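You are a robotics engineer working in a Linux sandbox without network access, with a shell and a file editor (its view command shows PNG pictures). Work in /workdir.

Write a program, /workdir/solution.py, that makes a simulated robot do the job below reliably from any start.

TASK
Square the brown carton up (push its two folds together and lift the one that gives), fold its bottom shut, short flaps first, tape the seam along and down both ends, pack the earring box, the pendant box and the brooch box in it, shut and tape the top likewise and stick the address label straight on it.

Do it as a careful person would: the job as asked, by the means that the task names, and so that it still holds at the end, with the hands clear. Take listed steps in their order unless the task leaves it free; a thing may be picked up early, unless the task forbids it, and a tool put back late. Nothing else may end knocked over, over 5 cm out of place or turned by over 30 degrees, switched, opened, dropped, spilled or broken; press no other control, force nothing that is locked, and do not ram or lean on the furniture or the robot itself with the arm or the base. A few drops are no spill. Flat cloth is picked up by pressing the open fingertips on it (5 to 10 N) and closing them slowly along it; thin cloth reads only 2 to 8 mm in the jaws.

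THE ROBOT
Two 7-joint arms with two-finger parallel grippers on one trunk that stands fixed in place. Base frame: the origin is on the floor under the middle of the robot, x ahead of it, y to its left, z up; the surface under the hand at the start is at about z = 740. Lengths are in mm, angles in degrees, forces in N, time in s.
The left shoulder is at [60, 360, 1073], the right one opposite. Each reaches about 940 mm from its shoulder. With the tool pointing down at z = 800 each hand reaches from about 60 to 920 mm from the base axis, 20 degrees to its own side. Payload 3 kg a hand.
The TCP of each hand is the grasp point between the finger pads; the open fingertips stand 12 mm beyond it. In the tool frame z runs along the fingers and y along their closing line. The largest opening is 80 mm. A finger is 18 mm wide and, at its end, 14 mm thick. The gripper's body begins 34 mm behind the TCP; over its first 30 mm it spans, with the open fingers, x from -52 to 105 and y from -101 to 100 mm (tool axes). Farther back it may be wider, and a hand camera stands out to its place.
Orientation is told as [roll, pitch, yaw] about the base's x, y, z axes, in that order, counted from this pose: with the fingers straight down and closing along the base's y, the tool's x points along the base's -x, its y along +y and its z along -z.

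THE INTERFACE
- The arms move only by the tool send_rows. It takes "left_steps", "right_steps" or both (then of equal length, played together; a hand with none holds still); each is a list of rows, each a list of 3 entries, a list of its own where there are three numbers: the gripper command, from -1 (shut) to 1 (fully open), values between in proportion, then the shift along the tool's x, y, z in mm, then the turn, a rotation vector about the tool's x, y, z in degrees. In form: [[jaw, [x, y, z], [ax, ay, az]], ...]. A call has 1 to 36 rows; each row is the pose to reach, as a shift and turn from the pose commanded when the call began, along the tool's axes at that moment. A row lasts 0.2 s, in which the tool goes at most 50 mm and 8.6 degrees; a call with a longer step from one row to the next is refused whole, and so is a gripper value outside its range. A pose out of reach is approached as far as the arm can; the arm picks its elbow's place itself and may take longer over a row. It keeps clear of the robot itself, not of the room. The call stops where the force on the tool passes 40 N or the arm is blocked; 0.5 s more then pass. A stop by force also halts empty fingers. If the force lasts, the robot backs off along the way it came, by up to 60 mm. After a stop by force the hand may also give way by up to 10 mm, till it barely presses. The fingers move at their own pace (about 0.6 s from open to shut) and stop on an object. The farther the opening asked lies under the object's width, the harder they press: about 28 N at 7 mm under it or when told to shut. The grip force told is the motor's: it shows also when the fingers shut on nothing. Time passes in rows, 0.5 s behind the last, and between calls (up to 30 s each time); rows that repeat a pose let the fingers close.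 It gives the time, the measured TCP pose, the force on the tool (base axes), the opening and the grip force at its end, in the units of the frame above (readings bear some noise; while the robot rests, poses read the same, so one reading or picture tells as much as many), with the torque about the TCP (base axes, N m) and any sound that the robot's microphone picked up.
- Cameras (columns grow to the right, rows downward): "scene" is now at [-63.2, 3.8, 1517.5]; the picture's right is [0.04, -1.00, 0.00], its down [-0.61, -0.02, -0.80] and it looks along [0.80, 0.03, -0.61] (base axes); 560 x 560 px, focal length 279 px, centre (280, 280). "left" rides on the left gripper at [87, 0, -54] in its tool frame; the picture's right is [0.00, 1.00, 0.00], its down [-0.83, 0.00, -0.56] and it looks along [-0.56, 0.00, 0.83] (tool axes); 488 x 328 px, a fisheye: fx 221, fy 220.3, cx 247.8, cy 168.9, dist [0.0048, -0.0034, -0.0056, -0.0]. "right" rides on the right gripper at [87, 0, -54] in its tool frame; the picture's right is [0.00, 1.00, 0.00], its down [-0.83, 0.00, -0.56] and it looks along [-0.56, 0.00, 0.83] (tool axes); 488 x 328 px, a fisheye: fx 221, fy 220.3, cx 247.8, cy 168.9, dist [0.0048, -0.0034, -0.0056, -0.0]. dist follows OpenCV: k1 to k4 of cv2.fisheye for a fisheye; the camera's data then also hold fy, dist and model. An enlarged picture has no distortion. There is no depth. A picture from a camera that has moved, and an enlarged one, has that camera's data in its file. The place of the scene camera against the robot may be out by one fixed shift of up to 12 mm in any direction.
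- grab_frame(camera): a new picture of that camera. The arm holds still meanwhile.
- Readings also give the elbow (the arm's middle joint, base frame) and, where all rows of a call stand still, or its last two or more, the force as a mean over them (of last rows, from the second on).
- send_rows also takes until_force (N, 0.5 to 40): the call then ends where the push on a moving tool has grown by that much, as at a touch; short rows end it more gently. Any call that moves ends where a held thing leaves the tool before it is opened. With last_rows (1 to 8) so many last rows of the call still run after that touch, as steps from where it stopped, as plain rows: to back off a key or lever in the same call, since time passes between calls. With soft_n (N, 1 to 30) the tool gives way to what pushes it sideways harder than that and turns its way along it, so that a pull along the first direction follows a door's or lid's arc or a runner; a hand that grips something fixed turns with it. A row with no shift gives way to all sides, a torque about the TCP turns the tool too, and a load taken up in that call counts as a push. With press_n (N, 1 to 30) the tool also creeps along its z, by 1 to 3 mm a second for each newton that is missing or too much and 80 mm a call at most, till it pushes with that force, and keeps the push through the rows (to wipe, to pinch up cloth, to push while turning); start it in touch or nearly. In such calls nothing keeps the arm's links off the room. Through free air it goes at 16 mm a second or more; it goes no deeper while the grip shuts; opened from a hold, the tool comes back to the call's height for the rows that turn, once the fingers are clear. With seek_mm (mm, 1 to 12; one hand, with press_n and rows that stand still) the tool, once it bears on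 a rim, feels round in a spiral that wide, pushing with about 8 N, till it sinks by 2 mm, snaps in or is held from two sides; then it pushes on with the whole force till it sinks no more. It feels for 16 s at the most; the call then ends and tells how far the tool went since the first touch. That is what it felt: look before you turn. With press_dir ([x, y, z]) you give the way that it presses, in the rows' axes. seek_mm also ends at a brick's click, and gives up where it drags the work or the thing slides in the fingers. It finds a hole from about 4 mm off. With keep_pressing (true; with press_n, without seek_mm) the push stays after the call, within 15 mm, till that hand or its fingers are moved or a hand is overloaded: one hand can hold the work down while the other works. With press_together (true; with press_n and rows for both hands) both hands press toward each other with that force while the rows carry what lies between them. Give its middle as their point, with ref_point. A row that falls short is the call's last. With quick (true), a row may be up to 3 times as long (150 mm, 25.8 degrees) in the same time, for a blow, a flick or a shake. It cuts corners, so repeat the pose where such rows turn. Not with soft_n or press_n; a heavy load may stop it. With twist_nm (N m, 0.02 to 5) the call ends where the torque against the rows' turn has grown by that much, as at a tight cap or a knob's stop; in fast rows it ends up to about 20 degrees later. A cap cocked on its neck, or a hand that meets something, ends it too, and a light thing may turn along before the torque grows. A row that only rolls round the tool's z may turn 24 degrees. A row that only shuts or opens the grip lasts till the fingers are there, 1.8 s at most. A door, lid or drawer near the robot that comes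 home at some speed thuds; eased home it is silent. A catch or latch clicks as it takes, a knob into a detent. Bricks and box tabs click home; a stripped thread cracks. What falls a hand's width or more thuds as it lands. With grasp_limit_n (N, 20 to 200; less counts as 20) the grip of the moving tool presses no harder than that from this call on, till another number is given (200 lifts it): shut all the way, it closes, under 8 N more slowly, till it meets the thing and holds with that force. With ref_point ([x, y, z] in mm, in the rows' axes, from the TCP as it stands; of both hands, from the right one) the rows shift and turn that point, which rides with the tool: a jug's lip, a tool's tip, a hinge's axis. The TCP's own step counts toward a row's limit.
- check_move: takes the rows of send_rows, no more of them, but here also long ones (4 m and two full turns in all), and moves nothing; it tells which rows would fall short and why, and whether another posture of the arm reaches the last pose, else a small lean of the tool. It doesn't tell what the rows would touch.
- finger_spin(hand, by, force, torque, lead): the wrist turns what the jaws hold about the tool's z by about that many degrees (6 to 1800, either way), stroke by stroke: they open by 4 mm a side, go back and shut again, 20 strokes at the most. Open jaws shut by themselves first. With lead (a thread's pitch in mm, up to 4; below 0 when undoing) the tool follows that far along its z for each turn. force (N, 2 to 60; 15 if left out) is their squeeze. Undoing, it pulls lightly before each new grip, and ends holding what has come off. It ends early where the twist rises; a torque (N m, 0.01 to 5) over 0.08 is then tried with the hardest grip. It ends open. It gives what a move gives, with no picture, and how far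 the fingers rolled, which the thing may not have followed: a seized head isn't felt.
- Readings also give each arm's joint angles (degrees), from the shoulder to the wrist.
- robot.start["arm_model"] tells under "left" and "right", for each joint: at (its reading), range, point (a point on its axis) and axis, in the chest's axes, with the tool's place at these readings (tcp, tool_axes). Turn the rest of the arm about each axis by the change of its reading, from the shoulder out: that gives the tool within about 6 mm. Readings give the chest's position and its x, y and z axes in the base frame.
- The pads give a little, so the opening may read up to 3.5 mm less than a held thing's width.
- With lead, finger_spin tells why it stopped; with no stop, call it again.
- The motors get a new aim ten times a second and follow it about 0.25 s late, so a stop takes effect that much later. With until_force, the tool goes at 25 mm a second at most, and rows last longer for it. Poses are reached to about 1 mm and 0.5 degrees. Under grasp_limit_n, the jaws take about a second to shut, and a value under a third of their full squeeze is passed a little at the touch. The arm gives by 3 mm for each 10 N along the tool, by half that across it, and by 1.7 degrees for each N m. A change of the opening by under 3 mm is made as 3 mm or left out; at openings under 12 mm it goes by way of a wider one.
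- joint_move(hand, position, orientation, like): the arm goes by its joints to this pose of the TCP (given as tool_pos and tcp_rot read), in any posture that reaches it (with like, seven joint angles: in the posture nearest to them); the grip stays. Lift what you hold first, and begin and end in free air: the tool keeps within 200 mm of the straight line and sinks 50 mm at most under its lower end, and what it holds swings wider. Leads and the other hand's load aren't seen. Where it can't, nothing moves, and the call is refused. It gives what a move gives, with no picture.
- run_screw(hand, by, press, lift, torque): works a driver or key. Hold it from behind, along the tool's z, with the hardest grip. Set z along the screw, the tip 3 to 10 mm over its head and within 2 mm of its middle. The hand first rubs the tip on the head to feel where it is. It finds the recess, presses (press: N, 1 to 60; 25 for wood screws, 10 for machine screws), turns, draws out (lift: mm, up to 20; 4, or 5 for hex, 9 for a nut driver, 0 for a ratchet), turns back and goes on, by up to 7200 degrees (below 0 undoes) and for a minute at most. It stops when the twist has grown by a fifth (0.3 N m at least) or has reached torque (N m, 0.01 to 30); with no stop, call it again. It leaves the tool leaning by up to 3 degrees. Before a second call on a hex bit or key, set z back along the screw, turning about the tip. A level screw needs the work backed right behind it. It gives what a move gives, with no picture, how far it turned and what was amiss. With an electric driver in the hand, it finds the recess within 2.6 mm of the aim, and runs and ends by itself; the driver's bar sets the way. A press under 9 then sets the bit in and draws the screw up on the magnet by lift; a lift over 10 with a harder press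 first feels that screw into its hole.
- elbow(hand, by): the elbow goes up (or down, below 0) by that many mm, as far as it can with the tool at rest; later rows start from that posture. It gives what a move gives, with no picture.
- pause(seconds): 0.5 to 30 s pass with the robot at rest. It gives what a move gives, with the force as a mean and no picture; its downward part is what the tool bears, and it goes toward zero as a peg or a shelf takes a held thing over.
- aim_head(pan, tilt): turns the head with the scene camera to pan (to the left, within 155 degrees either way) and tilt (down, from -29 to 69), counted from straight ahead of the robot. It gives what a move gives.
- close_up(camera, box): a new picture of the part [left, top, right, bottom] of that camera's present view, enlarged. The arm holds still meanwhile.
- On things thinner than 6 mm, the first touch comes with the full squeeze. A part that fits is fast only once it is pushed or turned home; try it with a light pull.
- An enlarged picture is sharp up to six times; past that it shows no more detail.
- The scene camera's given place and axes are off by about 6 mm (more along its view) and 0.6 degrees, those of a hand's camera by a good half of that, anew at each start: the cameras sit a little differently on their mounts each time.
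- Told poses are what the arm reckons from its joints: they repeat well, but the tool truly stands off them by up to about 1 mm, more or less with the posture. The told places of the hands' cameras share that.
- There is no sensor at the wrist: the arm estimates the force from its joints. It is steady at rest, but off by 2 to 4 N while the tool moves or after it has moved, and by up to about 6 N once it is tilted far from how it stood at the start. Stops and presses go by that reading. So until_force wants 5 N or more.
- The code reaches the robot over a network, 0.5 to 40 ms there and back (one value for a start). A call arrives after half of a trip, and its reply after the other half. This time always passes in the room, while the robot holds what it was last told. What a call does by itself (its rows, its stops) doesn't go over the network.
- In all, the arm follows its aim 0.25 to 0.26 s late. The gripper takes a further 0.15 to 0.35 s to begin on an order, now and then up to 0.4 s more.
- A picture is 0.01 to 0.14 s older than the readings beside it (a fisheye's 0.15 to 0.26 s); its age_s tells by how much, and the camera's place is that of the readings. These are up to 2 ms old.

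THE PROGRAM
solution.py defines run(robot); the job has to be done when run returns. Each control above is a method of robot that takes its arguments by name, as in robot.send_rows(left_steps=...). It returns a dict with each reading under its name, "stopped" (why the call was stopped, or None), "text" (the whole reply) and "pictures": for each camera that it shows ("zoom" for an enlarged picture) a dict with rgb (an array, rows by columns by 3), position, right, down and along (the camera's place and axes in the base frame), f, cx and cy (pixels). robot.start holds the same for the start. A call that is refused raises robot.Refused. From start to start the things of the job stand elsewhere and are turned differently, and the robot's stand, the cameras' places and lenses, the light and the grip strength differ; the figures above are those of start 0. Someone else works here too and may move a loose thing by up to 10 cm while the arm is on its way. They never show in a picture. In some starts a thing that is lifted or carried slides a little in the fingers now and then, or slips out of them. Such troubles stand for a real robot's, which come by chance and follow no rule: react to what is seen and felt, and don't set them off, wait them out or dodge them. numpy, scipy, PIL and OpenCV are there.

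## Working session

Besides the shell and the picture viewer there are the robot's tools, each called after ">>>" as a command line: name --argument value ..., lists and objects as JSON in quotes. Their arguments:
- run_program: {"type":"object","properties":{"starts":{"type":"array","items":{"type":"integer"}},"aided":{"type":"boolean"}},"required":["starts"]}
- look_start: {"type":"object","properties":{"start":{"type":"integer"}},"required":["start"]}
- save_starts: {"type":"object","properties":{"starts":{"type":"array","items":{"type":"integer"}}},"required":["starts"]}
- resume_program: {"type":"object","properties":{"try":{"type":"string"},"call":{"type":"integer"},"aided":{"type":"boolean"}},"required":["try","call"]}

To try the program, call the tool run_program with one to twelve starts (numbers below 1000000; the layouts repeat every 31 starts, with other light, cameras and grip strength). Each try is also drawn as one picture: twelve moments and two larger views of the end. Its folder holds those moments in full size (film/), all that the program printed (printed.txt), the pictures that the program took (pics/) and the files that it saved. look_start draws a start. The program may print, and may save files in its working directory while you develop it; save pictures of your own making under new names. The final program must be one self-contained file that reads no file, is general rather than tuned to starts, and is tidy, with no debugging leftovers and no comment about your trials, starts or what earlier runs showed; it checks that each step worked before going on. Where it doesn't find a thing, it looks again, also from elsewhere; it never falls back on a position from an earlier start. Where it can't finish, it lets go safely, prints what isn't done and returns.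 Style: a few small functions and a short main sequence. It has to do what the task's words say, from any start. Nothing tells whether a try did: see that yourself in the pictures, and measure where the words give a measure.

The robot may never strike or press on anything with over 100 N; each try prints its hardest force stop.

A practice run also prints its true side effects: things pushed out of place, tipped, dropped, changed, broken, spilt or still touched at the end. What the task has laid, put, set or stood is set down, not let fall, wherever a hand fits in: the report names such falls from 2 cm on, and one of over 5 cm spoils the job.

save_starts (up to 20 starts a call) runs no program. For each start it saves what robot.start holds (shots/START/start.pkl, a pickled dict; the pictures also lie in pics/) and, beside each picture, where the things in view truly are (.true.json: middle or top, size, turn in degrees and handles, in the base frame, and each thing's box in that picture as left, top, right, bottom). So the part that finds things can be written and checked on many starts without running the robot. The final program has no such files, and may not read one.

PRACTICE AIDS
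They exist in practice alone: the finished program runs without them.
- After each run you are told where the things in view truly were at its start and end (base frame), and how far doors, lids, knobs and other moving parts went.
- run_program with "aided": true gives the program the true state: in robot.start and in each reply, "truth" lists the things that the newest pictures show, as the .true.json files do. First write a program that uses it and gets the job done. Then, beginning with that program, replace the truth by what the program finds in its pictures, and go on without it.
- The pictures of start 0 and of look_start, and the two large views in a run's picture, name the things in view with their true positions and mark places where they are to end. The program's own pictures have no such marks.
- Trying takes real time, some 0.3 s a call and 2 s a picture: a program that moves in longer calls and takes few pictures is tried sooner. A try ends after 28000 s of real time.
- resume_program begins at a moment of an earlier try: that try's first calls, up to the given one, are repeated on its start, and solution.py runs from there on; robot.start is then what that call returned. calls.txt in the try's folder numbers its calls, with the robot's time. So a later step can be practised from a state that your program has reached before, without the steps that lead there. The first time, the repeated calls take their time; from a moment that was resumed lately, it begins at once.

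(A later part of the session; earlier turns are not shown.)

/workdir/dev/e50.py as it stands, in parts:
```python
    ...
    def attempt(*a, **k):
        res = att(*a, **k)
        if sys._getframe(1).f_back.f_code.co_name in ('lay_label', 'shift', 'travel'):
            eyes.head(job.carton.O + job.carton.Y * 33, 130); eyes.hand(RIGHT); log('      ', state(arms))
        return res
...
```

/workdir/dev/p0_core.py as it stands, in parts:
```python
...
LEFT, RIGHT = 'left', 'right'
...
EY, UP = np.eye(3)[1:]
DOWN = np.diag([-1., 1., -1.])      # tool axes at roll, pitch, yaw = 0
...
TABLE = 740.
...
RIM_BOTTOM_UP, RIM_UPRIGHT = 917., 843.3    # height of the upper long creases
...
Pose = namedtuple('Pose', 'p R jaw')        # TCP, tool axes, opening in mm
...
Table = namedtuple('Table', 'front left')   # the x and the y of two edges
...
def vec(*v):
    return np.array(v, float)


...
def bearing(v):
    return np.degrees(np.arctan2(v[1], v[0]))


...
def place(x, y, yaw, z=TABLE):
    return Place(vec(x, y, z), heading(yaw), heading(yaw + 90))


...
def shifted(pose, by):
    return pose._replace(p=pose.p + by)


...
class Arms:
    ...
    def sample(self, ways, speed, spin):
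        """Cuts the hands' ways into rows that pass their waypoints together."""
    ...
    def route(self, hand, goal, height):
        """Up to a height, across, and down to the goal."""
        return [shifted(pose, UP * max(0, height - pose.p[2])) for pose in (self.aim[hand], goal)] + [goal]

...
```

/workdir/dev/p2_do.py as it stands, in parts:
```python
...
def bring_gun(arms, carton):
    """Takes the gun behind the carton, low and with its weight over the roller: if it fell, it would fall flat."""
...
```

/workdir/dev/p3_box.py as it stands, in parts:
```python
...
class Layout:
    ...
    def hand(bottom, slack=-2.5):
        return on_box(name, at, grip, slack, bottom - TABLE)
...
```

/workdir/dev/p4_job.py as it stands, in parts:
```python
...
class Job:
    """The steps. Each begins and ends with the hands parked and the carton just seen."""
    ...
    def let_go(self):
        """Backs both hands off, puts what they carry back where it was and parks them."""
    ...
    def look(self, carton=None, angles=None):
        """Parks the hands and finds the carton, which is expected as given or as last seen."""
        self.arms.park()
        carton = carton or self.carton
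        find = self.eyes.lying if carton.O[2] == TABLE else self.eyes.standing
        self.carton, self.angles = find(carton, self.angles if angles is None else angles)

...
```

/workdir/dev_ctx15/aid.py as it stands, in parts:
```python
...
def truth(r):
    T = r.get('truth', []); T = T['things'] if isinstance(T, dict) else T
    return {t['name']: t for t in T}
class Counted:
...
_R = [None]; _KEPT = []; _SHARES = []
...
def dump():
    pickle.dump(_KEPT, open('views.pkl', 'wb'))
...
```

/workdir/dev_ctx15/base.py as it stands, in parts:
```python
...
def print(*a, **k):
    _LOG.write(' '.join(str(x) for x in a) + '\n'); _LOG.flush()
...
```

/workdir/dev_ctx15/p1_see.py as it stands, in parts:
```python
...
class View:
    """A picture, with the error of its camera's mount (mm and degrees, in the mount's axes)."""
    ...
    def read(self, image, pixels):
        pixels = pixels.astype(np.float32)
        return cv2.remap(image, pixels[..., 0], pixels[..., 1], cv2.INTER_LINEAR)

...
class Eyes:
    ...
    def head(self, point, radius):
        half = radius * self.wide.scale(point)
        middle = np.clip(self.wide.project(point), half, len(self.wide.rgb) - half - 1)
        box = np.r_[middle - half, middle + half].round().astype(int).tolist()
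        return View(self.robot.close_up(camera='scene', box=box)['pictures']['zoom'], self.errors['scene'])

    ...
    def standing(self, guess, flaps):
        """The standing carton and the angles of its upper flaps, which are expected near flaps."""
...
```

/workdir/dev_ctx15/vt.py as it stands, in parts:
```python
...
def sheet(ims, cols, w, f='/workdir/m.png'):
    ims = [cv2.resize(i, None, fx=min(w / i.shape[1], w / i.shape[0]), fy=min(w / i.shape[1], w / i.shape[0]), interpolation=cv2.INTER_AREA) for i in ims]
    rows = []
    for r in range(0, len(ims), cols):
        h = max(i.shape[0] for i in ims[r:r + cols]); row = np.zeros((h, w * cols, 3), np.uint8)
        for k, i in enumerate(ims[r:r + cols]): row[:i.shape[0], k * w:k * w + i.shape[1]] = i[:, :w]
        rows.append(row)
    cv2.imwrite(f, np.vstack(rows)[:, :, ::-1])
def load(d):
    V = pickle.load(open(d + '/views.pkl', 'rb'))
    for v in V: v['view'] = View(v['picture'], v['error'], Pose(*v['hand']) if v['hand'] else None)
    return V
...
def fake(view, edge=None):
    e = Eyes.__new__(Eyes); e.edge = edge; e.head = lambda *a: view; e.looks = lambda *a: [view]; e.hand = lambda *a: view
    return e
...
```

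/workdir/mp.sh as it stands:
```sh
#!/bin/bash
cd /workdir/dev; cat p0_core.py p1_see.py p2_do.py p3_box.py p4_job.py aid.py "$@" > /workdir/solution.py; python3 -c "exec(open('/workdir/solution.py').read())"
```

```bash
cd /workdir; python3 - <<'E'
exec(open('/workdir/dev/vt.py').read())
def pic(j):
    p = json.load(open(j)); p['rgb'] = cv2.imread(j[:-4] + 'png')[:, :, ::-1].copy(); return p
v = View(pic('runs/094_start233/pics/345_zoom.json'), vec(5.42, -5.94, -3.89, -0.17, 0.3, -0.15))
c, a = fake(v).standing(place(635,-150,-5,RIM_BOTTOM_UP), [42,90,42,90]); print(c.O, bearing(c.X), a)
E
sed -n 1,140p dev/p3_box.py
```

```text
[ 637.7 -172.8  917. ] -5.84691974156481 [44.  88.9 43.9 88.9]


# ------------------------------------------------------------------- boxes

CUBE_EDGES = np.array([p for p in product(np.linspace(-1, 1, 7), repeat=3) if np.sort(np.abs(p))[1] == 1])
CARRIES = [Grip(hand, quarter, tilt, 6 - tilt / 8) for hand, tilt, quarter in product(SIDE, (0, 25, 45), range(4))]
PULLS = [Grip(hand, *lean, depth) for depth in (2, 12)      # pressed near its edge, a box is apt to rock
         for lean in ((0, 10), (2, 10), (0, 42), (1, 35), (3, 35)) for hand in SIDE]


def box_shape(name, at):
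    return box_form(name)(*at)


def feeder_shape(label):
    return np.vstack([cuboid_shape(size, FEEDER_TOP, *(label.O + label.X * behind)[:2], bearing(label.X))
                      for size, behind in (((122, 120, 75), 26), ((114, 76, 20), 0))])


def region(x0, x1, y0, y1, top=TABLE + 30):
    return cuboid_shape((x1 - x0, y1 - y0, 300), top, (x0 + x1) / 2, (y0 + y1) / 2, 0)


def gap(one, other):
    """The least distance between two shapes up to 20 mm, below 0 where they overlap."""
    other = other[(distance(other, one[:, 3]).T < np.linalg.norm(one[:, 4], axis=1) + 20).any(axis=1)]
    return min(distance(a, (CUBE_EDGES * b[:, None, 4] @ b[:, :3] + b[:, None, 3]).reshape(-1, 3)).min(initial=20)
               for a, b in ((one, other), (other, one)))


def on_box(name, at, grip, slack=22, up=0):
    """The hand's pose at a box, its fingers slack mm wider than the box."""
    size, camera = BOXES[name], heading(at[2] + 90 * grip.quarter)
    return Pose(vec(*at[:2], TABLE + size[2] + up - grip.depth),
                axes(leaning(camera, grip.tilt), camera), size[1 - grip.quarter % 2] + slack)


def shoulder_to_wrist(hand, pose):
    return pose.p - pose.R[:, 2] * 210 - vec(60, SIDE[hand] * 360, 1073)


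def within_reach(hand, pose):
    arm = shoulder_to_wrist(hand, pose)
    return np.linalg.norm(arm) < 785 and -15 < SIDE[hand] * (swing_and_twist(hand, pose.R)[3] - bearing(arm)) < 280


def wrist_shape(hand, pose):
    """The housing of the wrist, which stands out from the tool's axis towards the shoulder."""
    R = axes(pose.R[:, 2], -shoulder_to_wrist(hand, pose))
    return block(pose.p + R @ vec(88, 0, -210), (55, 100, 55), R)[None]


def pulling(name, at, grip, up):
    """Shut fingers that lean away from their shoulder, their tips up mm over the lid, grip.depth before its middle."""
    away = bearing(at[:2] - (60, SIDE[grip.hand] * 360))
    R = axes(leaning(heading(away), grip.tilt), heading(away + 90 * grip.quarter))
    lowest = vec(-9, -13.5, -12) * np.sign(R[2].round(2))
    return Pose(vec(*at[:2], TABLE + BOXES[name][2] + up) - heading(away) * grip.depth - R @ lowest, R, 0)


class Places:
    """Where the carton is worked on: far enough onto the table not to tip, and within both hands' reach."""

    def __init__(self, table, gun):
        x, further = table.front + 100, table.front - 530
        y = max(-180 + .8 * further, gun.O[1] + max(0, -110 * gun.X[1]) + 390)
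        self.flat = place(x - 10, y, -90)
        self.across = place(x + 10, y, -90, RIM_BOTTOM_UP)
        self.ahead = partial(place, x, y, -4 - further / 6)
        self.packing = place(x - 38, -98 + 1.4 * further, -90, RIM_UPRIGHT)

    def packing_zone(self):
        x, y, _ = self.packing.O
        return region(0, x + 85, y - 145, y + 115)

    def work_zone(self, flat):
        """What has to be free of boxes: the way of the flat carton, the work places and the left hand's room."""
        x, y, _ = self.flat.O
        ways = [lying_shape(at, flat.O[1] + (y - flat.O[1]) * k, bearing(flat.X) * (1 - k) - 90 * k)
                for at, k in ((flat.O[0], 0), (x, 0), (x, .5))]
        lean, packing = self.ahead().Y[0], self.packing.O
        return np.vstack([*ways, region(0, x + 145, -600, y + 125), region(0, x + 110 + 180 * lean, y, y + 200),
                          region(0, x + 60, y, y + 250), region(0, packing[0] + 145, y, packing[1] + 145)])


class Layout:
    """Plans how to get the boxes out of a zone and to where they can be picked up for packing."""

    def __init__(self, arms, table, feeder, carton, packing, zone, first):
        self.arms, self.table, self.zone, self.first = arms, table, zone, first
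        fixed = [feeder, region(table.front + 400, 1200, -600, 600, 1000)]
        self.now = np.vstack([*fixed, carton])
        self.later = np.vstack([*fixed, standing_shape(RIM_UPRIGHT, *packing.O[:2], -90, 0, -46, 0, -46, 0)])

    def possible(self, name, at, grips, obstacles):
        """Those of the grips that the box fits into, that touch nothing else and that the arm can reach."""
        for grip in grips:
            pose, lifted = on_box(name, at, grip), on_box(name, at, grip, up=50)
            if pose.jaw <= 80 and within_reach(grip.hand, pose):
                shapes = [hand_shape(pose), hand_shape(lifted), wrist_shape(grip.hand, pose),
                          moved(box_shape(name, at), np.eye(3), UP * 50)]
                way = [shifted(pose, UP * 100), pose]
                if gap(np.vstack(shapes), obstacles) > 6 and self.arms.reaches(grip.hand, way):
                    yield grip

    def at_packing(self, name, boxes):
        """What will stand about when it is this box's turn to be packed."""
        order = list(BOXES)
        return np.vstack([self.later] + [box_shape(other, boxes[other]) for other in order[order.index(name) + 1:]
                                         if other in boxes])

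    def packing_grips(self, name, boxes):
        grips = [Grip(LEFT, quarter, PACKING_TILT, 4 * (name != next(iter(BOXES)))) for quarter in (0, 2, 1, 3)]
        return self.possible(name, boxes[name], grips, self.at_packing(name, boxes))

    def fault(self, name, boxes):
        """0 for a box that is ready to be packed, 1 if it can be readied in its turn, 2 if not, 3 in the zone.

        3 more if it has to be moved now and no grip can get at it.
        """
        at = boxes[name]
        if gap(box_shape(name, at), self.zone) < 0:
            fault = 3
        elif any(self.packing_grips(name, boxes)):
            return 0
        elif name != self.first and any(self.possible(name, at, CARRIES, self.at_packing(name, boxes))):
            return 1
        else:
            fault = 2
        return fault + 3 * (not any(self.carrying_grips(name, boxes)))

    def faults(self, boxes):
        return sum(self.fault(name, boxes) for name in boxes)

    def obstacles(self, name, boxes):
        return np.vstack([self.now] + [box_shape(*other) for other in boxes.items() if other[0] != name])

    def spots(self, name, boxes):
        """Free places and turns for a box, those with room about them and far to the left first."""
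        front, left = self.table
```

```bash
cd /workdir && cat > dev/e52.py <<'E'

ERR = [[5.42, -5.94, -3.89, -0.17, 0.3, -0.15], [-0.2, 3.57, 3.87, -0.11, 0.09, 0.16], [-1.23, 0.86, 2.02, 0.06, -0.25, 0.31]]
def gun_truth(r):
    t = truth(r.last).get('red tape gun'); return t and (t['centre'], t['yaw'], t.get('tilt'), t.get('foot_top_z'))
def setup(robot):
    _R[0] = r = Counted(robot)
    r.start = {**robot.start, 'pictures': robot.grab_frame(camera='scene')['pictures']}
    job = Job(r); arms, eyes = job.arms, job.eyes
    for e, v in zip(eyes.errors.values(), ERR): e[:] = v
    eyes.table = Table(537, 310)
    job.carton = place(637.7, -172.8, -5.85, RIM_BOTTOM_UP); job.angles = [44, 89, 44, 89]
    return job, arms, eyes, r
def drop(job, share):
    arms, got = job.arms, []
    arms.aim[RIGHT] = arms.aim[RIGHT]._replace(jaw=0); arms.holding[RIGHT] = True
    job.gun_home = shifted(arms.aim[RIGHT], -UP * 15)._replace(jaw=44)
    mv = arms.move; arms.move = lambda ways, *a, **k: got.extend([ways[RIGHT]] if isinstance(ways[RIGHT], Pose) else ways[RIGHT])
    bring_gun(arms, job.carton); arms.move = mv
    path = arms.sample({RIGHT: got}, 35, 6)[RIGHT]; n = min(share, len(path))
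    path = path[:n] + [p._replace(jaw=30) for p in (path[n:] + [path[-1]] * 3)[:3]]
    arms.attempt({RIGHT: path}, 35.1, 6.1); arms.holding[RIGHT] = False
    job.let_go(); job.look(); print('DROP', n, job.gun_home.p, gun_truth(arms.robot))
def run(robot):
    job, arms, eyes, r = setup(robot)
    try: Q = open('/workdir/dev/queue.txt').read().split(); open('/workdir/dev/queue.txt', 'w').write(' '.join(Q[1:])); n = int(Q[0])
    except Exception as e: print(e); n = np.random.default_rng().integers(14, 30)
    drop(job, n)
    eyes.head(vec(780, -250, TABLE), 330)
    for x, y in ((680, -550), (760, -380), (780, -180), (780, 0)):
        arms.attempt({RIGHT: arms.route(RIGHT, Pose(vec(x, y, 1050), DOWN, 80), 1050)}); eyes.hand(RIGHT)
    print(gun_truth(r)); dump()
E
echo 14 17 20 22 24 26 28 > dev/queue.txt; ./mp.sh e52.py
```

```text
(no output)
```

>>> resume_program --try "094_start233" --call 340 --aided true

```text
start 233: the program ran to its end; ended at 577 s after 24 calls; force stops 0; side effects: none; picture: runs/100_start233/film.png
truly, at the start (base frame, mm): earring box middle [702.0, 27.0, 755.0], turned -179.0 degrees; brown carton inside top [628.0, -308.0, 818.0], turned -87.0 degrees; pendant box middle [624.0, -46.0, 754.0], turned 7.0 degrees; brooch box middle [757.0, -133.0, 756.0], turned -164.0 degrees; address label middle [858.0, -4.0, 815.0], turned -89.0 degrees; brown carton front bottom flap middle [583.0, -311.0, 742.0], turned to 0.0 degrees (shut 90.0, open 0.0); brown carton left bottom flap middle [585.0, -276.0, 748.0], turned to 0.0 degrees (shut 90.0, open 0.0); brown carton back bottom flap middle [592.0, -461.0, 751.0], turned to 0.0 degrees (shut 90.0, open 0.0); brown carton left wall middle [670.0,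 -271.0, 748.0], turned to 2.0 degrees (shut 90.0, open 0.0); brown carton back wall middle [681.0, -455.0, 751.0], turned to 178.0 degrees (shut 90.0, open 0.0); brown carton left top flap middle [755.0, -266.0, 748.0], turned to 0.0 degrees (shut 90.0, open 0.0); brown carton front top flap middle [761.0, -301.0, 742.0], turned to 0.0 degrees (shut 90.0, open 0.0); brown carton back top flap middle [770.0, -450.0, 751.0], turned to 0.0 degrees (shut 90.0, open 0.0)
truly, at the end (base frame, mm): brown carton middle [638.0, -95.0, 866.0], turned 174.0 degrees; earring box middle [586.0, 161.0, 755.0], turned -180.0 degrees; brown carton inside top [631.0, -171.0, 911.0], turned 174.0 degrees; pendant box middle [667.0, 160.0, 754.0], turned -90.0 degrees; brooch box middle [756.0, 161.0, 756.0], turned 180.0 degrees; address label middle [858.0, -4.0, 815.0], turned -89.0 degrees; brown carton front bottom flap middle [635.0, -125.0, 940.0], turned to 53.3 degrees (shut 90.0, open 0.0); brown carton left bottom flap middle [702.0, -177.0, 914.0], turned to 88.4 degrees (shut 90.0, open 0.0); brown carton left wall middle [740.0, -182.0, 866.0], turned to 88.3 degrees (shut 90.0, open 0.0); brown carton back bottom flap middle [622.0, -217.0, 940.0], turned to 53.2 degrees (shut 90.0, open 0.0); brown carton right bottom flap middle [555.0, -165.0, 914.0], turned to 88.4 degrees (shut 90.0, open 0.0); label feeder middle [884.0, -4.0, 777.0], turned -89.0 degrees; brown carton left top flap middle [740.0, -182.0, 782.0], turned to 0.0 degrees (shut 90.0, open 0.0); brown carton front top flap middle [638.0, -96.0, 778.0], turned to 1.5 degrees (shut 90.0, open 0.0); brown carton back wall middle [619.0, -247.0, 866.0], turned to 91.7 degrees (shut 90.0, open 0.0); brown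 carton right wall middle [517.0, -160.0, 866.0], turned to 88.3 degrees (shut 90.0, open 0.0)
truly, parts that move: brown carton front bottom flap turns from 90 (shut) to 0 (open) degrees: 0 at the start, 0 to 90.3 on the way, 53.3 at the end; brown carton left bottom flap turns from 90 (shut) to 0 (open) degrees: 0 at the start, 0 to 167.4 on the way, 88.4 at the end; brown carton back bottom flap turns from 90 (shut) to 0 (open) degrees: 0 at the start, 0 to 90.3 on the way, 53.2 at the end; brown carton left wall turns from 90 (shut) to 0 (open) degrees: 2 at the start, 2 to 135 on the way, 88.3 at the end; brown carton back wall turns from 90 (shut) to 0 (open) degrees: 178 at the start, 45 to 178 on the way, 91.7 at the end; brown carton left top flap turns from 90 (shut) to 0 (open) degrees: 0 at the start, 0 to 0 on the way, 0 at the end; brown carton front top flap turns from 90 (shut) to 0 (open) degrees: 0 at the start, 0 to 1.5 on the way, 1.5 at the end; brown carton back top flap turns from 90 (shut) to 0 (open) degrees: 0 at the start, -0.1 to 1.6 on the way, 0.6 at the end
DROP 14 [ 784.5 -702.1  768.5] ([627.0, -412.0, 769.0], -18.0, 0, [740.0, 798.0])
None
```

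>>> resume_program --try "094_start233" --call 340 --aided true

```text
start 233: the program ran to its end; ended at 578 s after 24 calls; force stops 0; side effects: none; picture: runs/101_start233/film.png
truly, at the start (base frame, mm): earring box middle [702.0, 27.0, 755.0], turned -179.0 degrees; brown carton inside top [628.0, -308.0, 818.0], turned -87.0 degrees; pendant box middle [624.0, -46.0, 754.0], turned 7.0 degrees; brooch box middle [757.0, -133.0, 756.0], turned -164.0 degrees; address label middle [858.0, -4.0, 815.0], turned -89.0 degrees; brown carton front bottom flap middle [583.0, -311.0, 742.0], turned to 0.0 degrees (shut 90.0, open 0.0); brown carton left bottom flap middle [585.0, -276.0, 748.0], turned to 0.0 degrees (shut 90.0, open 0.0); brown carton back bottom flap middle [592.0, -461.0, 751.0], turned to 0.0 degrees (shut 90.0, open 0.0); brown carton left wall middle [670.0, -271.0, 748.0], turned to 2.0 degrees (shut 90.0, open 0.0); brown carton back wall middle [681.0, -455.0, 751.0], turned to 178.0 degrees (shut 90.0, open 0.0); brown carton left top flap middle [755.0, -266.0, 748.0], turned to 0.0 degrees (shut 90.0, open 0.0); brown carton front top flap middle [761.0, -301.0, 742.0], turned to 0.0 degrees (shut 90.0, open 0.0); brown carton back top flap middle [770.0, -450.0, 751.0], turned to 0.0 degrees (shut 90.0, open 0.0)
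truly, at the end (base frame, mm): brown carton middle [639.0, -95.0, 866.0], turned 175.0 degrees; earring box middle [586.0, 161.0, 755.0], turned -180.0 degrees; brown carton inside top [631.0, -171.0, 911.0], turned 175.0 degrees; pendant box middle [667.0, 160.0, 754.0], turned -90.0 degrees; brooch box middle [756.0, 161.0, 756.0], turned 180.0 degrees; address label middle [858.0, -4.0, 815.0], turned -89.0 degrees; brown carton front bottom flap middle [636.0, -125.0, 940.0], turned to 53.3 degrees (shut 90.0, open 0.0); brown carton left bottom flap middle [703.0, -177.0, 914.0], turned to 88.5 degrees (shut 90.0, open 0.0); brown carton left wall middle [740.0, -182.0, 866.0], turned to 88.1 degrees (shut 90.0, open 0.0); brown carton back bottom flap middle [622.0, -217.0, 940.0], turned to 53.2 degrees (shut 90.0, open 0.0); brown carton right bottom flap middle [556.0, -165.0, 914.0], turned to 88.5 degrees (shut 90.0, open 0.0); label feeder middle [884.0, -4.0, 777.0], turned -89.0 degrees; brown carton left top flap middle [740.0, -182.0, 782.0], turned to 0.0 degrees (shut 90.0, open 0.0); brown carton front top flap middle [638.0, -96.0, 778.0], turned to 1.4 degrees (shut 90.0, open 0.0); brown carton back wall middle [620.0, -247.0, 866.0], turned to 91.9 degrees (shut 90.0, open 0.0); brown carton right wall middle [518.0, -161.0, 866.0], turned to 88.1 degrees (shut 90.0, open 0.0)
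truly, parts that move: brown carton front bottom flap turns from 90 (shut) to 0 (open) degrees: 0 at the start, 0 to 90.3 on the way, 53.3 at the end; brown carton left bottom flap turns from 90 (shut) to 0 (open) degrees: 0 at the start, 0 to 90.1 on the way, 88.5 at the end; brown carton back bottom flap turns from 90 (shut) to 0 (open) degrees: 0 at the start, 0 to 90.3 on the way, 53.2 at the end; brown carton left wall turns from 90 (shut) to 0 (open) degrees: 2 at the start, 2 to 88.6 on the way, 88.1 at the end; brown carton back wall turns from 90 (shut) to 0 (open) degrees: 178 at the start, 91.4 to 178 on the way, 91.9 at the end; brown carton left top flap turns from 90 (shut) to 0 (open) degrees: 0 at the start, 0 to 0 on the way, 0 at the end; brown carton front top flap turns from 90 (shut) to 0 (open) degrees: 0 at the start, 0 to 1.4 on the way, 1.4 at the end; brown carton back top flap turns from 90 (shut) to 0 (open) degrees: 0 at the start, 0 to 1.1 on the way, 0.4 at the end
DROP 17 [ 784.5 -702.1  768.5] None
None
```

>>> resume_program --try "094_start233" --call 340 --aided true

```text
start 233: the program ran to its end; ended at 578 s after 24 calls; force stops 0; side effects: none; picture: runs/102_start233/film.png
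truly, at the start (base frame, mm): earring box middle [702.0, 27.0, 755.0], turned -179.0 degrees; brown carton inside top [628.0, -308.0, 818.0], turned -87.0 degrees; pendant box middle [624.0, -46.0, 754.0], turned 7.0 degrees; brooch box middle [757.0, -133.0, 756.0], turned -164.0 degrees; address label middle [858.0, -4.0, 815.0], turned -89.0 degrees; brown carton front bottom flap middle [583.0, -311.0, 742.0], turned to 0.0 degrees (shut 90.0, open 0.0); brown carton left bottom flap middle [585.0, -276.0, 748.0], turned to 0.0 degrees (shut 90.0, open 0.0); brown carton back bottom flap middle [592.0, -461.0, 751.0], turned to 0.0 degrees (shut 90.0, open 0.0); brown carton left wall middle [670.0, -271.0, 748.0], turned to 2.0 degrees (shut 90.0, open 0.0); brown carton back wall middle [681.0, -455.0, 751.0], turned to 178.0 degrees (shut 90.0, open 0.0); brown carton left top flap middle [755.0, -266.0, 748.0], turned to 0.0 degrees (shut 90.0, open 0.0); brown carton front top flap middle [761.0, -301.0, 742.0], turned to 0.0 degrees (shut 90.0, open 0.0); brown carton back top flap middle [770.0, -450.0, 751.0], turned to 0.0 degrees (shut 90.0, open 0.0)
truly, at the end (base frame, mm): brown carton middle [639.0, -95.0, 866.0], turned 174.0 degrees; earring box middle [586.0, 161.0, 755.0], turned -180.0 degrees; brown carton inside top [631.0, -171.0, 911.0], turned 174.0 degrees; pendant box middle [667.0, 160.0, 754.0], turned -90.0 degrees; brooch box middle [756.0, 161.0, 756.0], turned 180.0 degrees; address label middle [858.0, -4.0, 815.0], turned -89.0 degrees; brown carton front bottom flap middle [636.0, -125.0, 940.0], turned to 53.3 degrees (shut 90.0, open 0.0); brown carton left bottom flap middle [702.0, -177.0, 914.0], turned to 88.4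 degrees (shut 90.0, open 0.0); brown carton left wall middle [740.0, -182.0, 866.0], turned to 88.2 degrees (shut 90.0, open 0.0); brown carton back bottom flap middle [622.0, -217.0, 940.0], turned to 53.2 degrees (shut 90.0, open 0.0); brown carton right bottom flap middle [555.0, -164.0, 914.0], turned to 88.4 degrees (shut 90.0, open 0.0); label feeder middle [884.0, -4.0, 777.0], turned -89.0 degrees; brown carton left top flap middle [740.0, -182.0, 782.0], turned to 0.7 degrees (shut 90.0, open 0.0); brown carton front top flap middle [639.0, -96.0, 778.0], turned to 1.4 degrees (shut 90.0, open 0.0); brown carton back wall middle [619.0, -247.0, 866.0], turned to 91.8 degrees (shut 90.0, open 0.0); brown carton right wall middle [518.0, -160.0, 866.0], turned to 88.2 degrees (shut 90.0, open 0.0)
truly, parts that move: brown carton front bottom flap turns from 90 (shut) to 0 (open) degrees: 0 at the start, 0 to 90.3 on the way, 53.3 at the end; brown carton left bottom flap turns from 90 (shut) to 0 (open) degrees: 0 at the start, 0 to 90.1 on the way, 88.4 at the end; brown carton back bottom flap turns from 90 (shut) to 0 (open) degrees: 0 at the start, 0 to 90.3 on the way, 53.2 at the end; brown carton left wall turns from 90 (shut) to 0 (open) degrees: 2 at the start, 2 to 88.6 on the way, 88.2 at the end; brown carton back wall turns from 90 (shut) to 0 (open) degrees: 178 at the start, 91.4 to 178 on the way, 91.8 at the end; brown carton left top flap turns from 90 (shut) to 0 (open) degrees: 0 at the start, 0 to 0.7 on the way, 0.7 at the end; brown carton front top flap turns from 90 (shut) to 0 (open) degrees: 0 at the start, 0 to 1.4 on the way, 1.4 at the end; brown carton back top flap turns from 90 (shut) to 0 (open) degrees: 0 at the start, 0 to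 1.2 on the way, 0.4 at the end
DROP 20 [ 784.5 -702.1  768.5] ([765.0, -249.0, 789.0], -99.0, 90, [676.0, 903.0])
None
```

>>> resume_program --try "094_start233" --call 340 --aided true

```text
start 233: the program ran to its end; ended at 580 s after 24 calls; force stops 0; side effects: none; picture: runs/103_start233/film.png
truly, at the start (base frame, mm): earring box middle [702.0, 27.0, 755.0], turned -179.0 degrees; brown carton inside top [628.0, -308.0, 818.0], turned -87.0 degrees; pendant box middle [624.0, -46.0, 754.0], turned 7.0 degrees; brooch box middle [757.0, -133.0, 756.0], turned -164.0 degrees; address label middle [858.0, -4.0, 815.0], turned -89.0 degrees; brown carton front bottom flap middle [583.0, -311.0, 742.0], turned to 0.0 degrees (shut 90.0, open 0.0); brown carton left bottom flap middle [585.0, -276.0, 748.0], turned to 0.0 degrees (shut 90.0, open 0.0); brown carton back bottom flap middle [592.0, -461.0, 751.0], turned to 0.0 degrees (shut 90.0, open 0.0); brown carton left wall middle [670.0, -271.0, 748.0], turned to 2.0 degrees (shut 90.0, open 0.0); brown carton back wall middle [681.0, -455.0, 751.0], turned to 178.0 degrees (shut 90.0, open 0.0); brown carton left top flap middle [755.0, -266.0, 748.0], turned to 0.0 degrees (shut 90.0, open 0.0); brown carton front top flap middle [761.0, -301.0, 742.0], turned to 0.0 degrees (shut 90.0, open 0.0); brown carton back top flap middle [770.0, -450.0, 751.0], turned to 0.0 degrees (shut 90.0, open 0.0)
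truly, at the end (base frame, mm): brown carton middle [639.0, -95.0, 866.0], turned 174.0 degrees; earring box middle [586.0, 161.0, 755.0], turned -180.0 degrees; brown carton inside top [631.0, -171.0, 911.0], turned 174.0 degrees; pendant box middle [667.0, 160.0, 754.0], turned -90.0 degrees; brooch box middle [756.0, 161.0, 756.0], turned 180.0 degrees; address label middle [858.0, -4.0, 815.0], turned -89.0 degrees; brown carton front bottom flap middle [636.0, -125.0, 940.0], turned to 53.3 degrees (shut 90.0, open 0.0); brown carton left bottom flap middle [703.0, -177.0, 914.0], turned to 88.5 degrees (shut 90.0, open 0.0); brown carton left wall middle [740.0, -182.0, 866.0], turned to 88.2 degrees (shut 90.0, open 0.0); brown carton back bottom flap middle [622.0, -217.0, 940.0], turned to 53.2 degrees (shut 90.0, open 0.0); brown carton right bottom flap middle [556.0, -165.0, 914.0], turned to 88.5 degrees (shut 90.0, open 0.0); label feeder middle [884.0, -4.0, 777.0], turned -89.0 degrees; brown carton left top flap middle [740.0, -182.0, 782.0], turned to 0.1 degrees (shut 90.0, open 0.0); brown carton front top flap middle [639.0, -95.0, 778.0], turned to 1.4 degrees (shut 90.0, open 0.0); brown carton back wall middle [619.0, -247.0, 866.0], turned to 91.8 degrees (shut 90.0, open 0.0); brown carton right wall middle [518.0, -160.0, 866.0], turned to 88.2 degrees (shut 90.0, open 0.0)
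truly, parts that move: brown carton front bottom flap turns from 90 (shut) to 0 (open) degrees: 0 at the start, 0 to 90.3 on the way, 53.3 at the end; brown carton left bottom flap turns from 90 (shut) to 0 (open) degrees: 0 at the start, 0 to 90.1 on the way, 88.5 at the end; brown carton back bottom flap turns from 90 (shut) to 0 (open) degrees: 0 at the start, 0 to 90.3 on the way, 53.2 at the end; brown carton left wall turns from 90 (shut) to 0 (open) degrees: 2 at the start, 2 to 88.6 on the way, 88.2 at the end; brown carton back wall turns from 90 (shut) to 0 (open) degrees: 178 at the start, 91.4 to 178 on the way, 91.8 at the end; brown carton left top flap turns from 90 (shut) to 0 (open) degrees: 0 at the start, 0 to 0.1 on the way, 0.1 at the end; brown carton front top flap turns from 90 (shut) to 0 (open) degrees: 0 at the start, 0 to 1.4 on the way, 1.4 at the end; brown carton back top flap turns from 90 (shut) to 0 (open) degrees: 0 at the start, 0 to 1.2 on the way, 0.4 at the end
DROP 22 [ 784.5 -702.1  768.5] ([769.0, -271.0, 789.0], -134.0, 90, [676.0, 903.0])
None
```

>>> resume_program --try "094_start233" --call 340 --aided true

```text
start 233: the program ran to its end; ended at 580 s after 24 calls; force stops 0; side effects: none; picture: runs/104_start233/film.png
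truly, at the start (base frame, mm): earring box middle [702.0, 27.0, 755.0], turned -179.0 degrees; brown carton inside top [628.0, -308.0, 818.0], turned -87.0 degrees; pendant box middle [624.0, -46.0, 754.0], turned 7.0 degrees; brooch box middle [757.0, -133.0, 756.0], turned -164.0 degrees; address label middle [858.0, -4.0, 815.0], turned -89.0 degrees; brown carton front bottom flap middle [583.0, -311.0, 742.0], turned to 0.0 degrees (shut 90.0, open 0.0); brown carton left bottom flap middle [585.0, -276.0, 748.0], turned to 0.0 degrees (shut 90.0, open 0.0); brown carton back bottom flap middle [592.0, -461.0, 751.0], turned to 0.0 degrees (shut 90.0, open 0.0); brown carton left wall middle [670.0, -271.0, 748.0], turned to 2.0 degrees (shut 90.0, open 0.0); brown carton back wall middle [681.0, -455.0, 751.0], turned to 178.0 degrees (shut 90.0, open 0.0); brown carton left top flap middle [755.0, -266.0, 748.0], turned to 0.0 degrees (shut 90.0, open 0.0); brown carton front top flap middle [761.0, -301.0, 742.0], turned to 0.0 degrees (shut 90.0, open 0.0); brown carton back top flap middle [770.0, -450.0, 751.0], turned to 0.0 degrees (shut 90.0, open 0.0)
truly, at the end (base frame, mm): brown carton middle [639.0, -95.0, 866.0], turned 174.0 degrees; earring box middle [586.0, 161.0, 755.0], turned -180.0 degrees; brown carton inside top [631.0, -171.0, 911.0], turned 174.0 degrees; pendant box middle [667.0, 160.0, 754.0], turned -90.0 degrees; brooch box middle [756.0, 161.0, 756.0], turned 180.0 degrees; address label middle [858.0, -4.0, 815.0], turned -89.0 degrees; brown carton front bottom flap middle [636.0, -125.0, 940.0], turned to 53.3 degrees (shut 90.0, open 0.0); brown carton left bottom flap middle [702.0, -177.0, 914.0], turned to 88.5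 degrees (shut 90.0, open 0.0); brown carton left wall middle [740.0, -182.0, 866.0], turned to 88.2 degrees (shut 90.0, open 0.0); brown carton back bottom flap middle [622.0, -217.0, 940.0], turned to 53.2 degrees (shut 90.0, open 0.0); brown carton right bottom flap middle [555.0, -165.0, 914.0], turned to 88.4 degrees (shut 90.0, open 0.0); label feeder middle [884.0, -4.0, 777.0], turned -89.0 degrees; brown carton left top flap middle [739.0, -182.0, 782.0], turned to 1.2 degrees (shut 90.0, open 0.0); brown carton front top flap middle [638.0, -96.0, 778.0], turned to 1.4 degrees (shut 90.0, open 0.0); red tape gun middle [820.0, -201.0, 789.0], turned -131.0 degrees; brown carton back wall middle [619.0, -247.0, 866.0], turned to 91.8 degrees (shut 90.0, open 0.0)
truly, parts that move: brown carton front bottom flap turns from 90 (shut) to 0 (open) degrees: 0 at the start, 0 to 90.3 on the way, 53.3 at the end; brown carton left bottom flap turns from 90 (shut) to 0 (open) degrees: 0 at the start, 0 to 90.1 on the way, 88.5 at the end; brown carton back bottom flap turns from 90 (shut) to 0 (open) degrees: 0 at the start, 0 to 90.3 on the way, 53.2 at the end; brown carton left wall turns from 90 (shut) to 0 (open) degrees: 2 at the start, 2 to 88.6 on the way, 88.2 at the end; brown carton back wall turns from 90 (shut) to 0 (open) degrees: 178 at the start, 91.4 to 178 on the way, 91.8 at the end; brown carton left top flap turns from 90 (shut) to 0 (open) degrees: 0 at the start, 0 to 1.2 on the way, 1.2 at the end; brown carton front top flap turns from 90 (shut) to 0 (open) degrees: 0 at the start, 0 to 1.4 on the way, 1.4 at the end; brown carton back top flap turns from 90 (shut) to 0 (open) degrees: 0 at the start, 0 to 1.4 on the way, 0.5 at the end
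DROP 24 [ 784.5 -702.1  768.5] None
([820.0, -201.0, 789.0], -131.0, 90, [676.0, 903.0])
```

>>> resume_program --try "094_start233" --call 340 --aided true

```text
start 233: the program ran to its end; ended at 581 s after 24 calls; force stops 0; side effects: none; picture: runs/105_start233/film.png
truly, at the start (base frame, mm): earring box middle [702.0, 27.0, 755.0], turned -179.0 degrees; brown carton inside top [628.0, -308.0, 818.0], turned -87.0 degrees; pendant box middle [624.0, -46.0, 754.0], turned 7.0 degrees; brooch box middle [757.0, -133.0, 756.0], turned -164.0 degrees; address label middle [858.0, -4.0, 815.0], turned -89.0 degrees; brown carton front bottom flap middle [583.0, -311.0, 742.0], turned to 0.0 degrees (shut 90.0, open 0.0); brown carton left bottom flap middle [585.0, -276.0, 748.0], turned to 0.0 degrees (shut 90.0, open 0.0); brown carton back bottom flap middle [592.0, -461.0, 751.0], turned to 0.0 degrees (shut 90.0, open 0.0); brown carton left wall middle [670.0, -271.0, 748.0], turned to 2.0 degrees (shut 90.0, open 0.0); brown carton back wall middle [681.0, -455.0, 751.0], turned to 178.0 degrees (shut 90.0, open 0.0); brown carton left top flap middle [755.0, -266.0, 748.0], turned to 0.0 degrees (shut 90.0, open 0.0); brown carton front top flap middle [761.0, -301.0, 742.0], turned to 0.0 degrees (shut 90.0, open 0.0); brown carton back top flap middle [770.0, -450.0, 751.0], turned to 0.0 degrees (shut 90.0, open 0.0)
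truly, at the end (base frame, mm): brown carton middle [639.0, -95.0, 866.0], turned 174.0 degrees; earring box middle [586.0, 161.0, 755.0], turned -180.0 degrees; brown carton inside top [631.0, -171.0, 911.0], turned 174.0 degrees; pendant box middle [667.0, 160.0, 754.0], turned -90.0 degrees; brooch box middle [756.0, 161.0, 756.0], turned 180.0 degrees; address label middle [858.0, -4.0, 815.0], turned -89.0 degrees; brown carton front bottom flap middle [636.0, -125.0, 940.0], turned to 53.3 degrees (shut 90.0, open 0.0); brown carton left bottom flap middle [703.0, -177.0, 914.0], turned to 88.4 degrees (shut 90.0, open 0.0); brown carton left wall middle [740.0, -182.0, 866.0], turned to 88.3 degrees (shut 90.0, open 0.0); brown carton back bottom flap middle [622.0, -217.0, 940.0], turned to 53.2 degrees (shut 90.0, open 0.0); brown carton right bottom flap middle [556.0, -164.0, 914.0], turned to 88.4 degrees (shut 90.0, open 0.0); label feeder middle [884.0, -4.0, 777.0], turned -89.0 degrees; brown carton left top flap middle [740.0, -182.0, 782.0], turned to 1.2 degrees (shut 90.0, open 0.0); brown carton front top flap middle [639.0, -95.0, 778.0], turned to 1.4 degrees (shut 90.0, open 0.0); brown carton back wall middle [619.0, -247.0, 866.0], turned to 91.7 degrees (shut 90.0, open 0.0); red tape gun middle [906.0, -223.0, 824.0], turned -177.0 degrees
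truly, parts that move: brown carton front bottom flap turns from 90 (shut) to 0 (open) degrees: 0 at the start, 0 to 90.3 on the way, 53.3 at the end; brown carton left bottom flap turns from 90 (shut) to 0 (open) degrees: 0 at the start, 0 to 90.1 on the way, 88.4 at the end; brown carton back bottom flap turns from 90 (shut) to 0 (open) degrees: 0 at the start, 0 to 90.3 on the way, 53.2 at the end; brown carton left wall turns from 90 (shut) to 0 (open) degrees: 2 at the start, 2 to 88.6 on the way, 88.3 at the end; brown carton back wall turns from 90 (shut) to 0 (open) degrees: 178 at the start, 91.4 to 178 on the way, 91.7 at the end; brown carton left top flap turns from 90 (shut) to 0 (open) degrees: 0 at the start, 0 to 3.9 on the way, 1.2 at the end; brown carton front top flap turns from 90 (shut) to 0 (open) degrees: 0 at the start, 0 to 1.4 on the way, 1.4 at the end; brown carton back top flap turns from 90 (shut) to 0 (open) degrees: 0 at the start, 0 to 1.2 on the way, 0.3 at the end
DROP 26 [ 784.5 -702.1  768.5] None
([906.0, -223.0, 824.0], -177.0, 90, [682.0, 966.0])
```

```bash
cd /workdir && cat dev/queue.txt; python3 - <<'E'
exec(open('/workdir/dev/vt.py').read())
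S=[]
for d in sorted(glob.glob('runs/10[0-5]_*')):
    V=load(d); S+=[v['picture']['rgb'] for v in V[-5:]][:1]+[v['picture']['rgb'] for v in V[-3:]]
sheet(S,4,300)
E
```

```text
28
```

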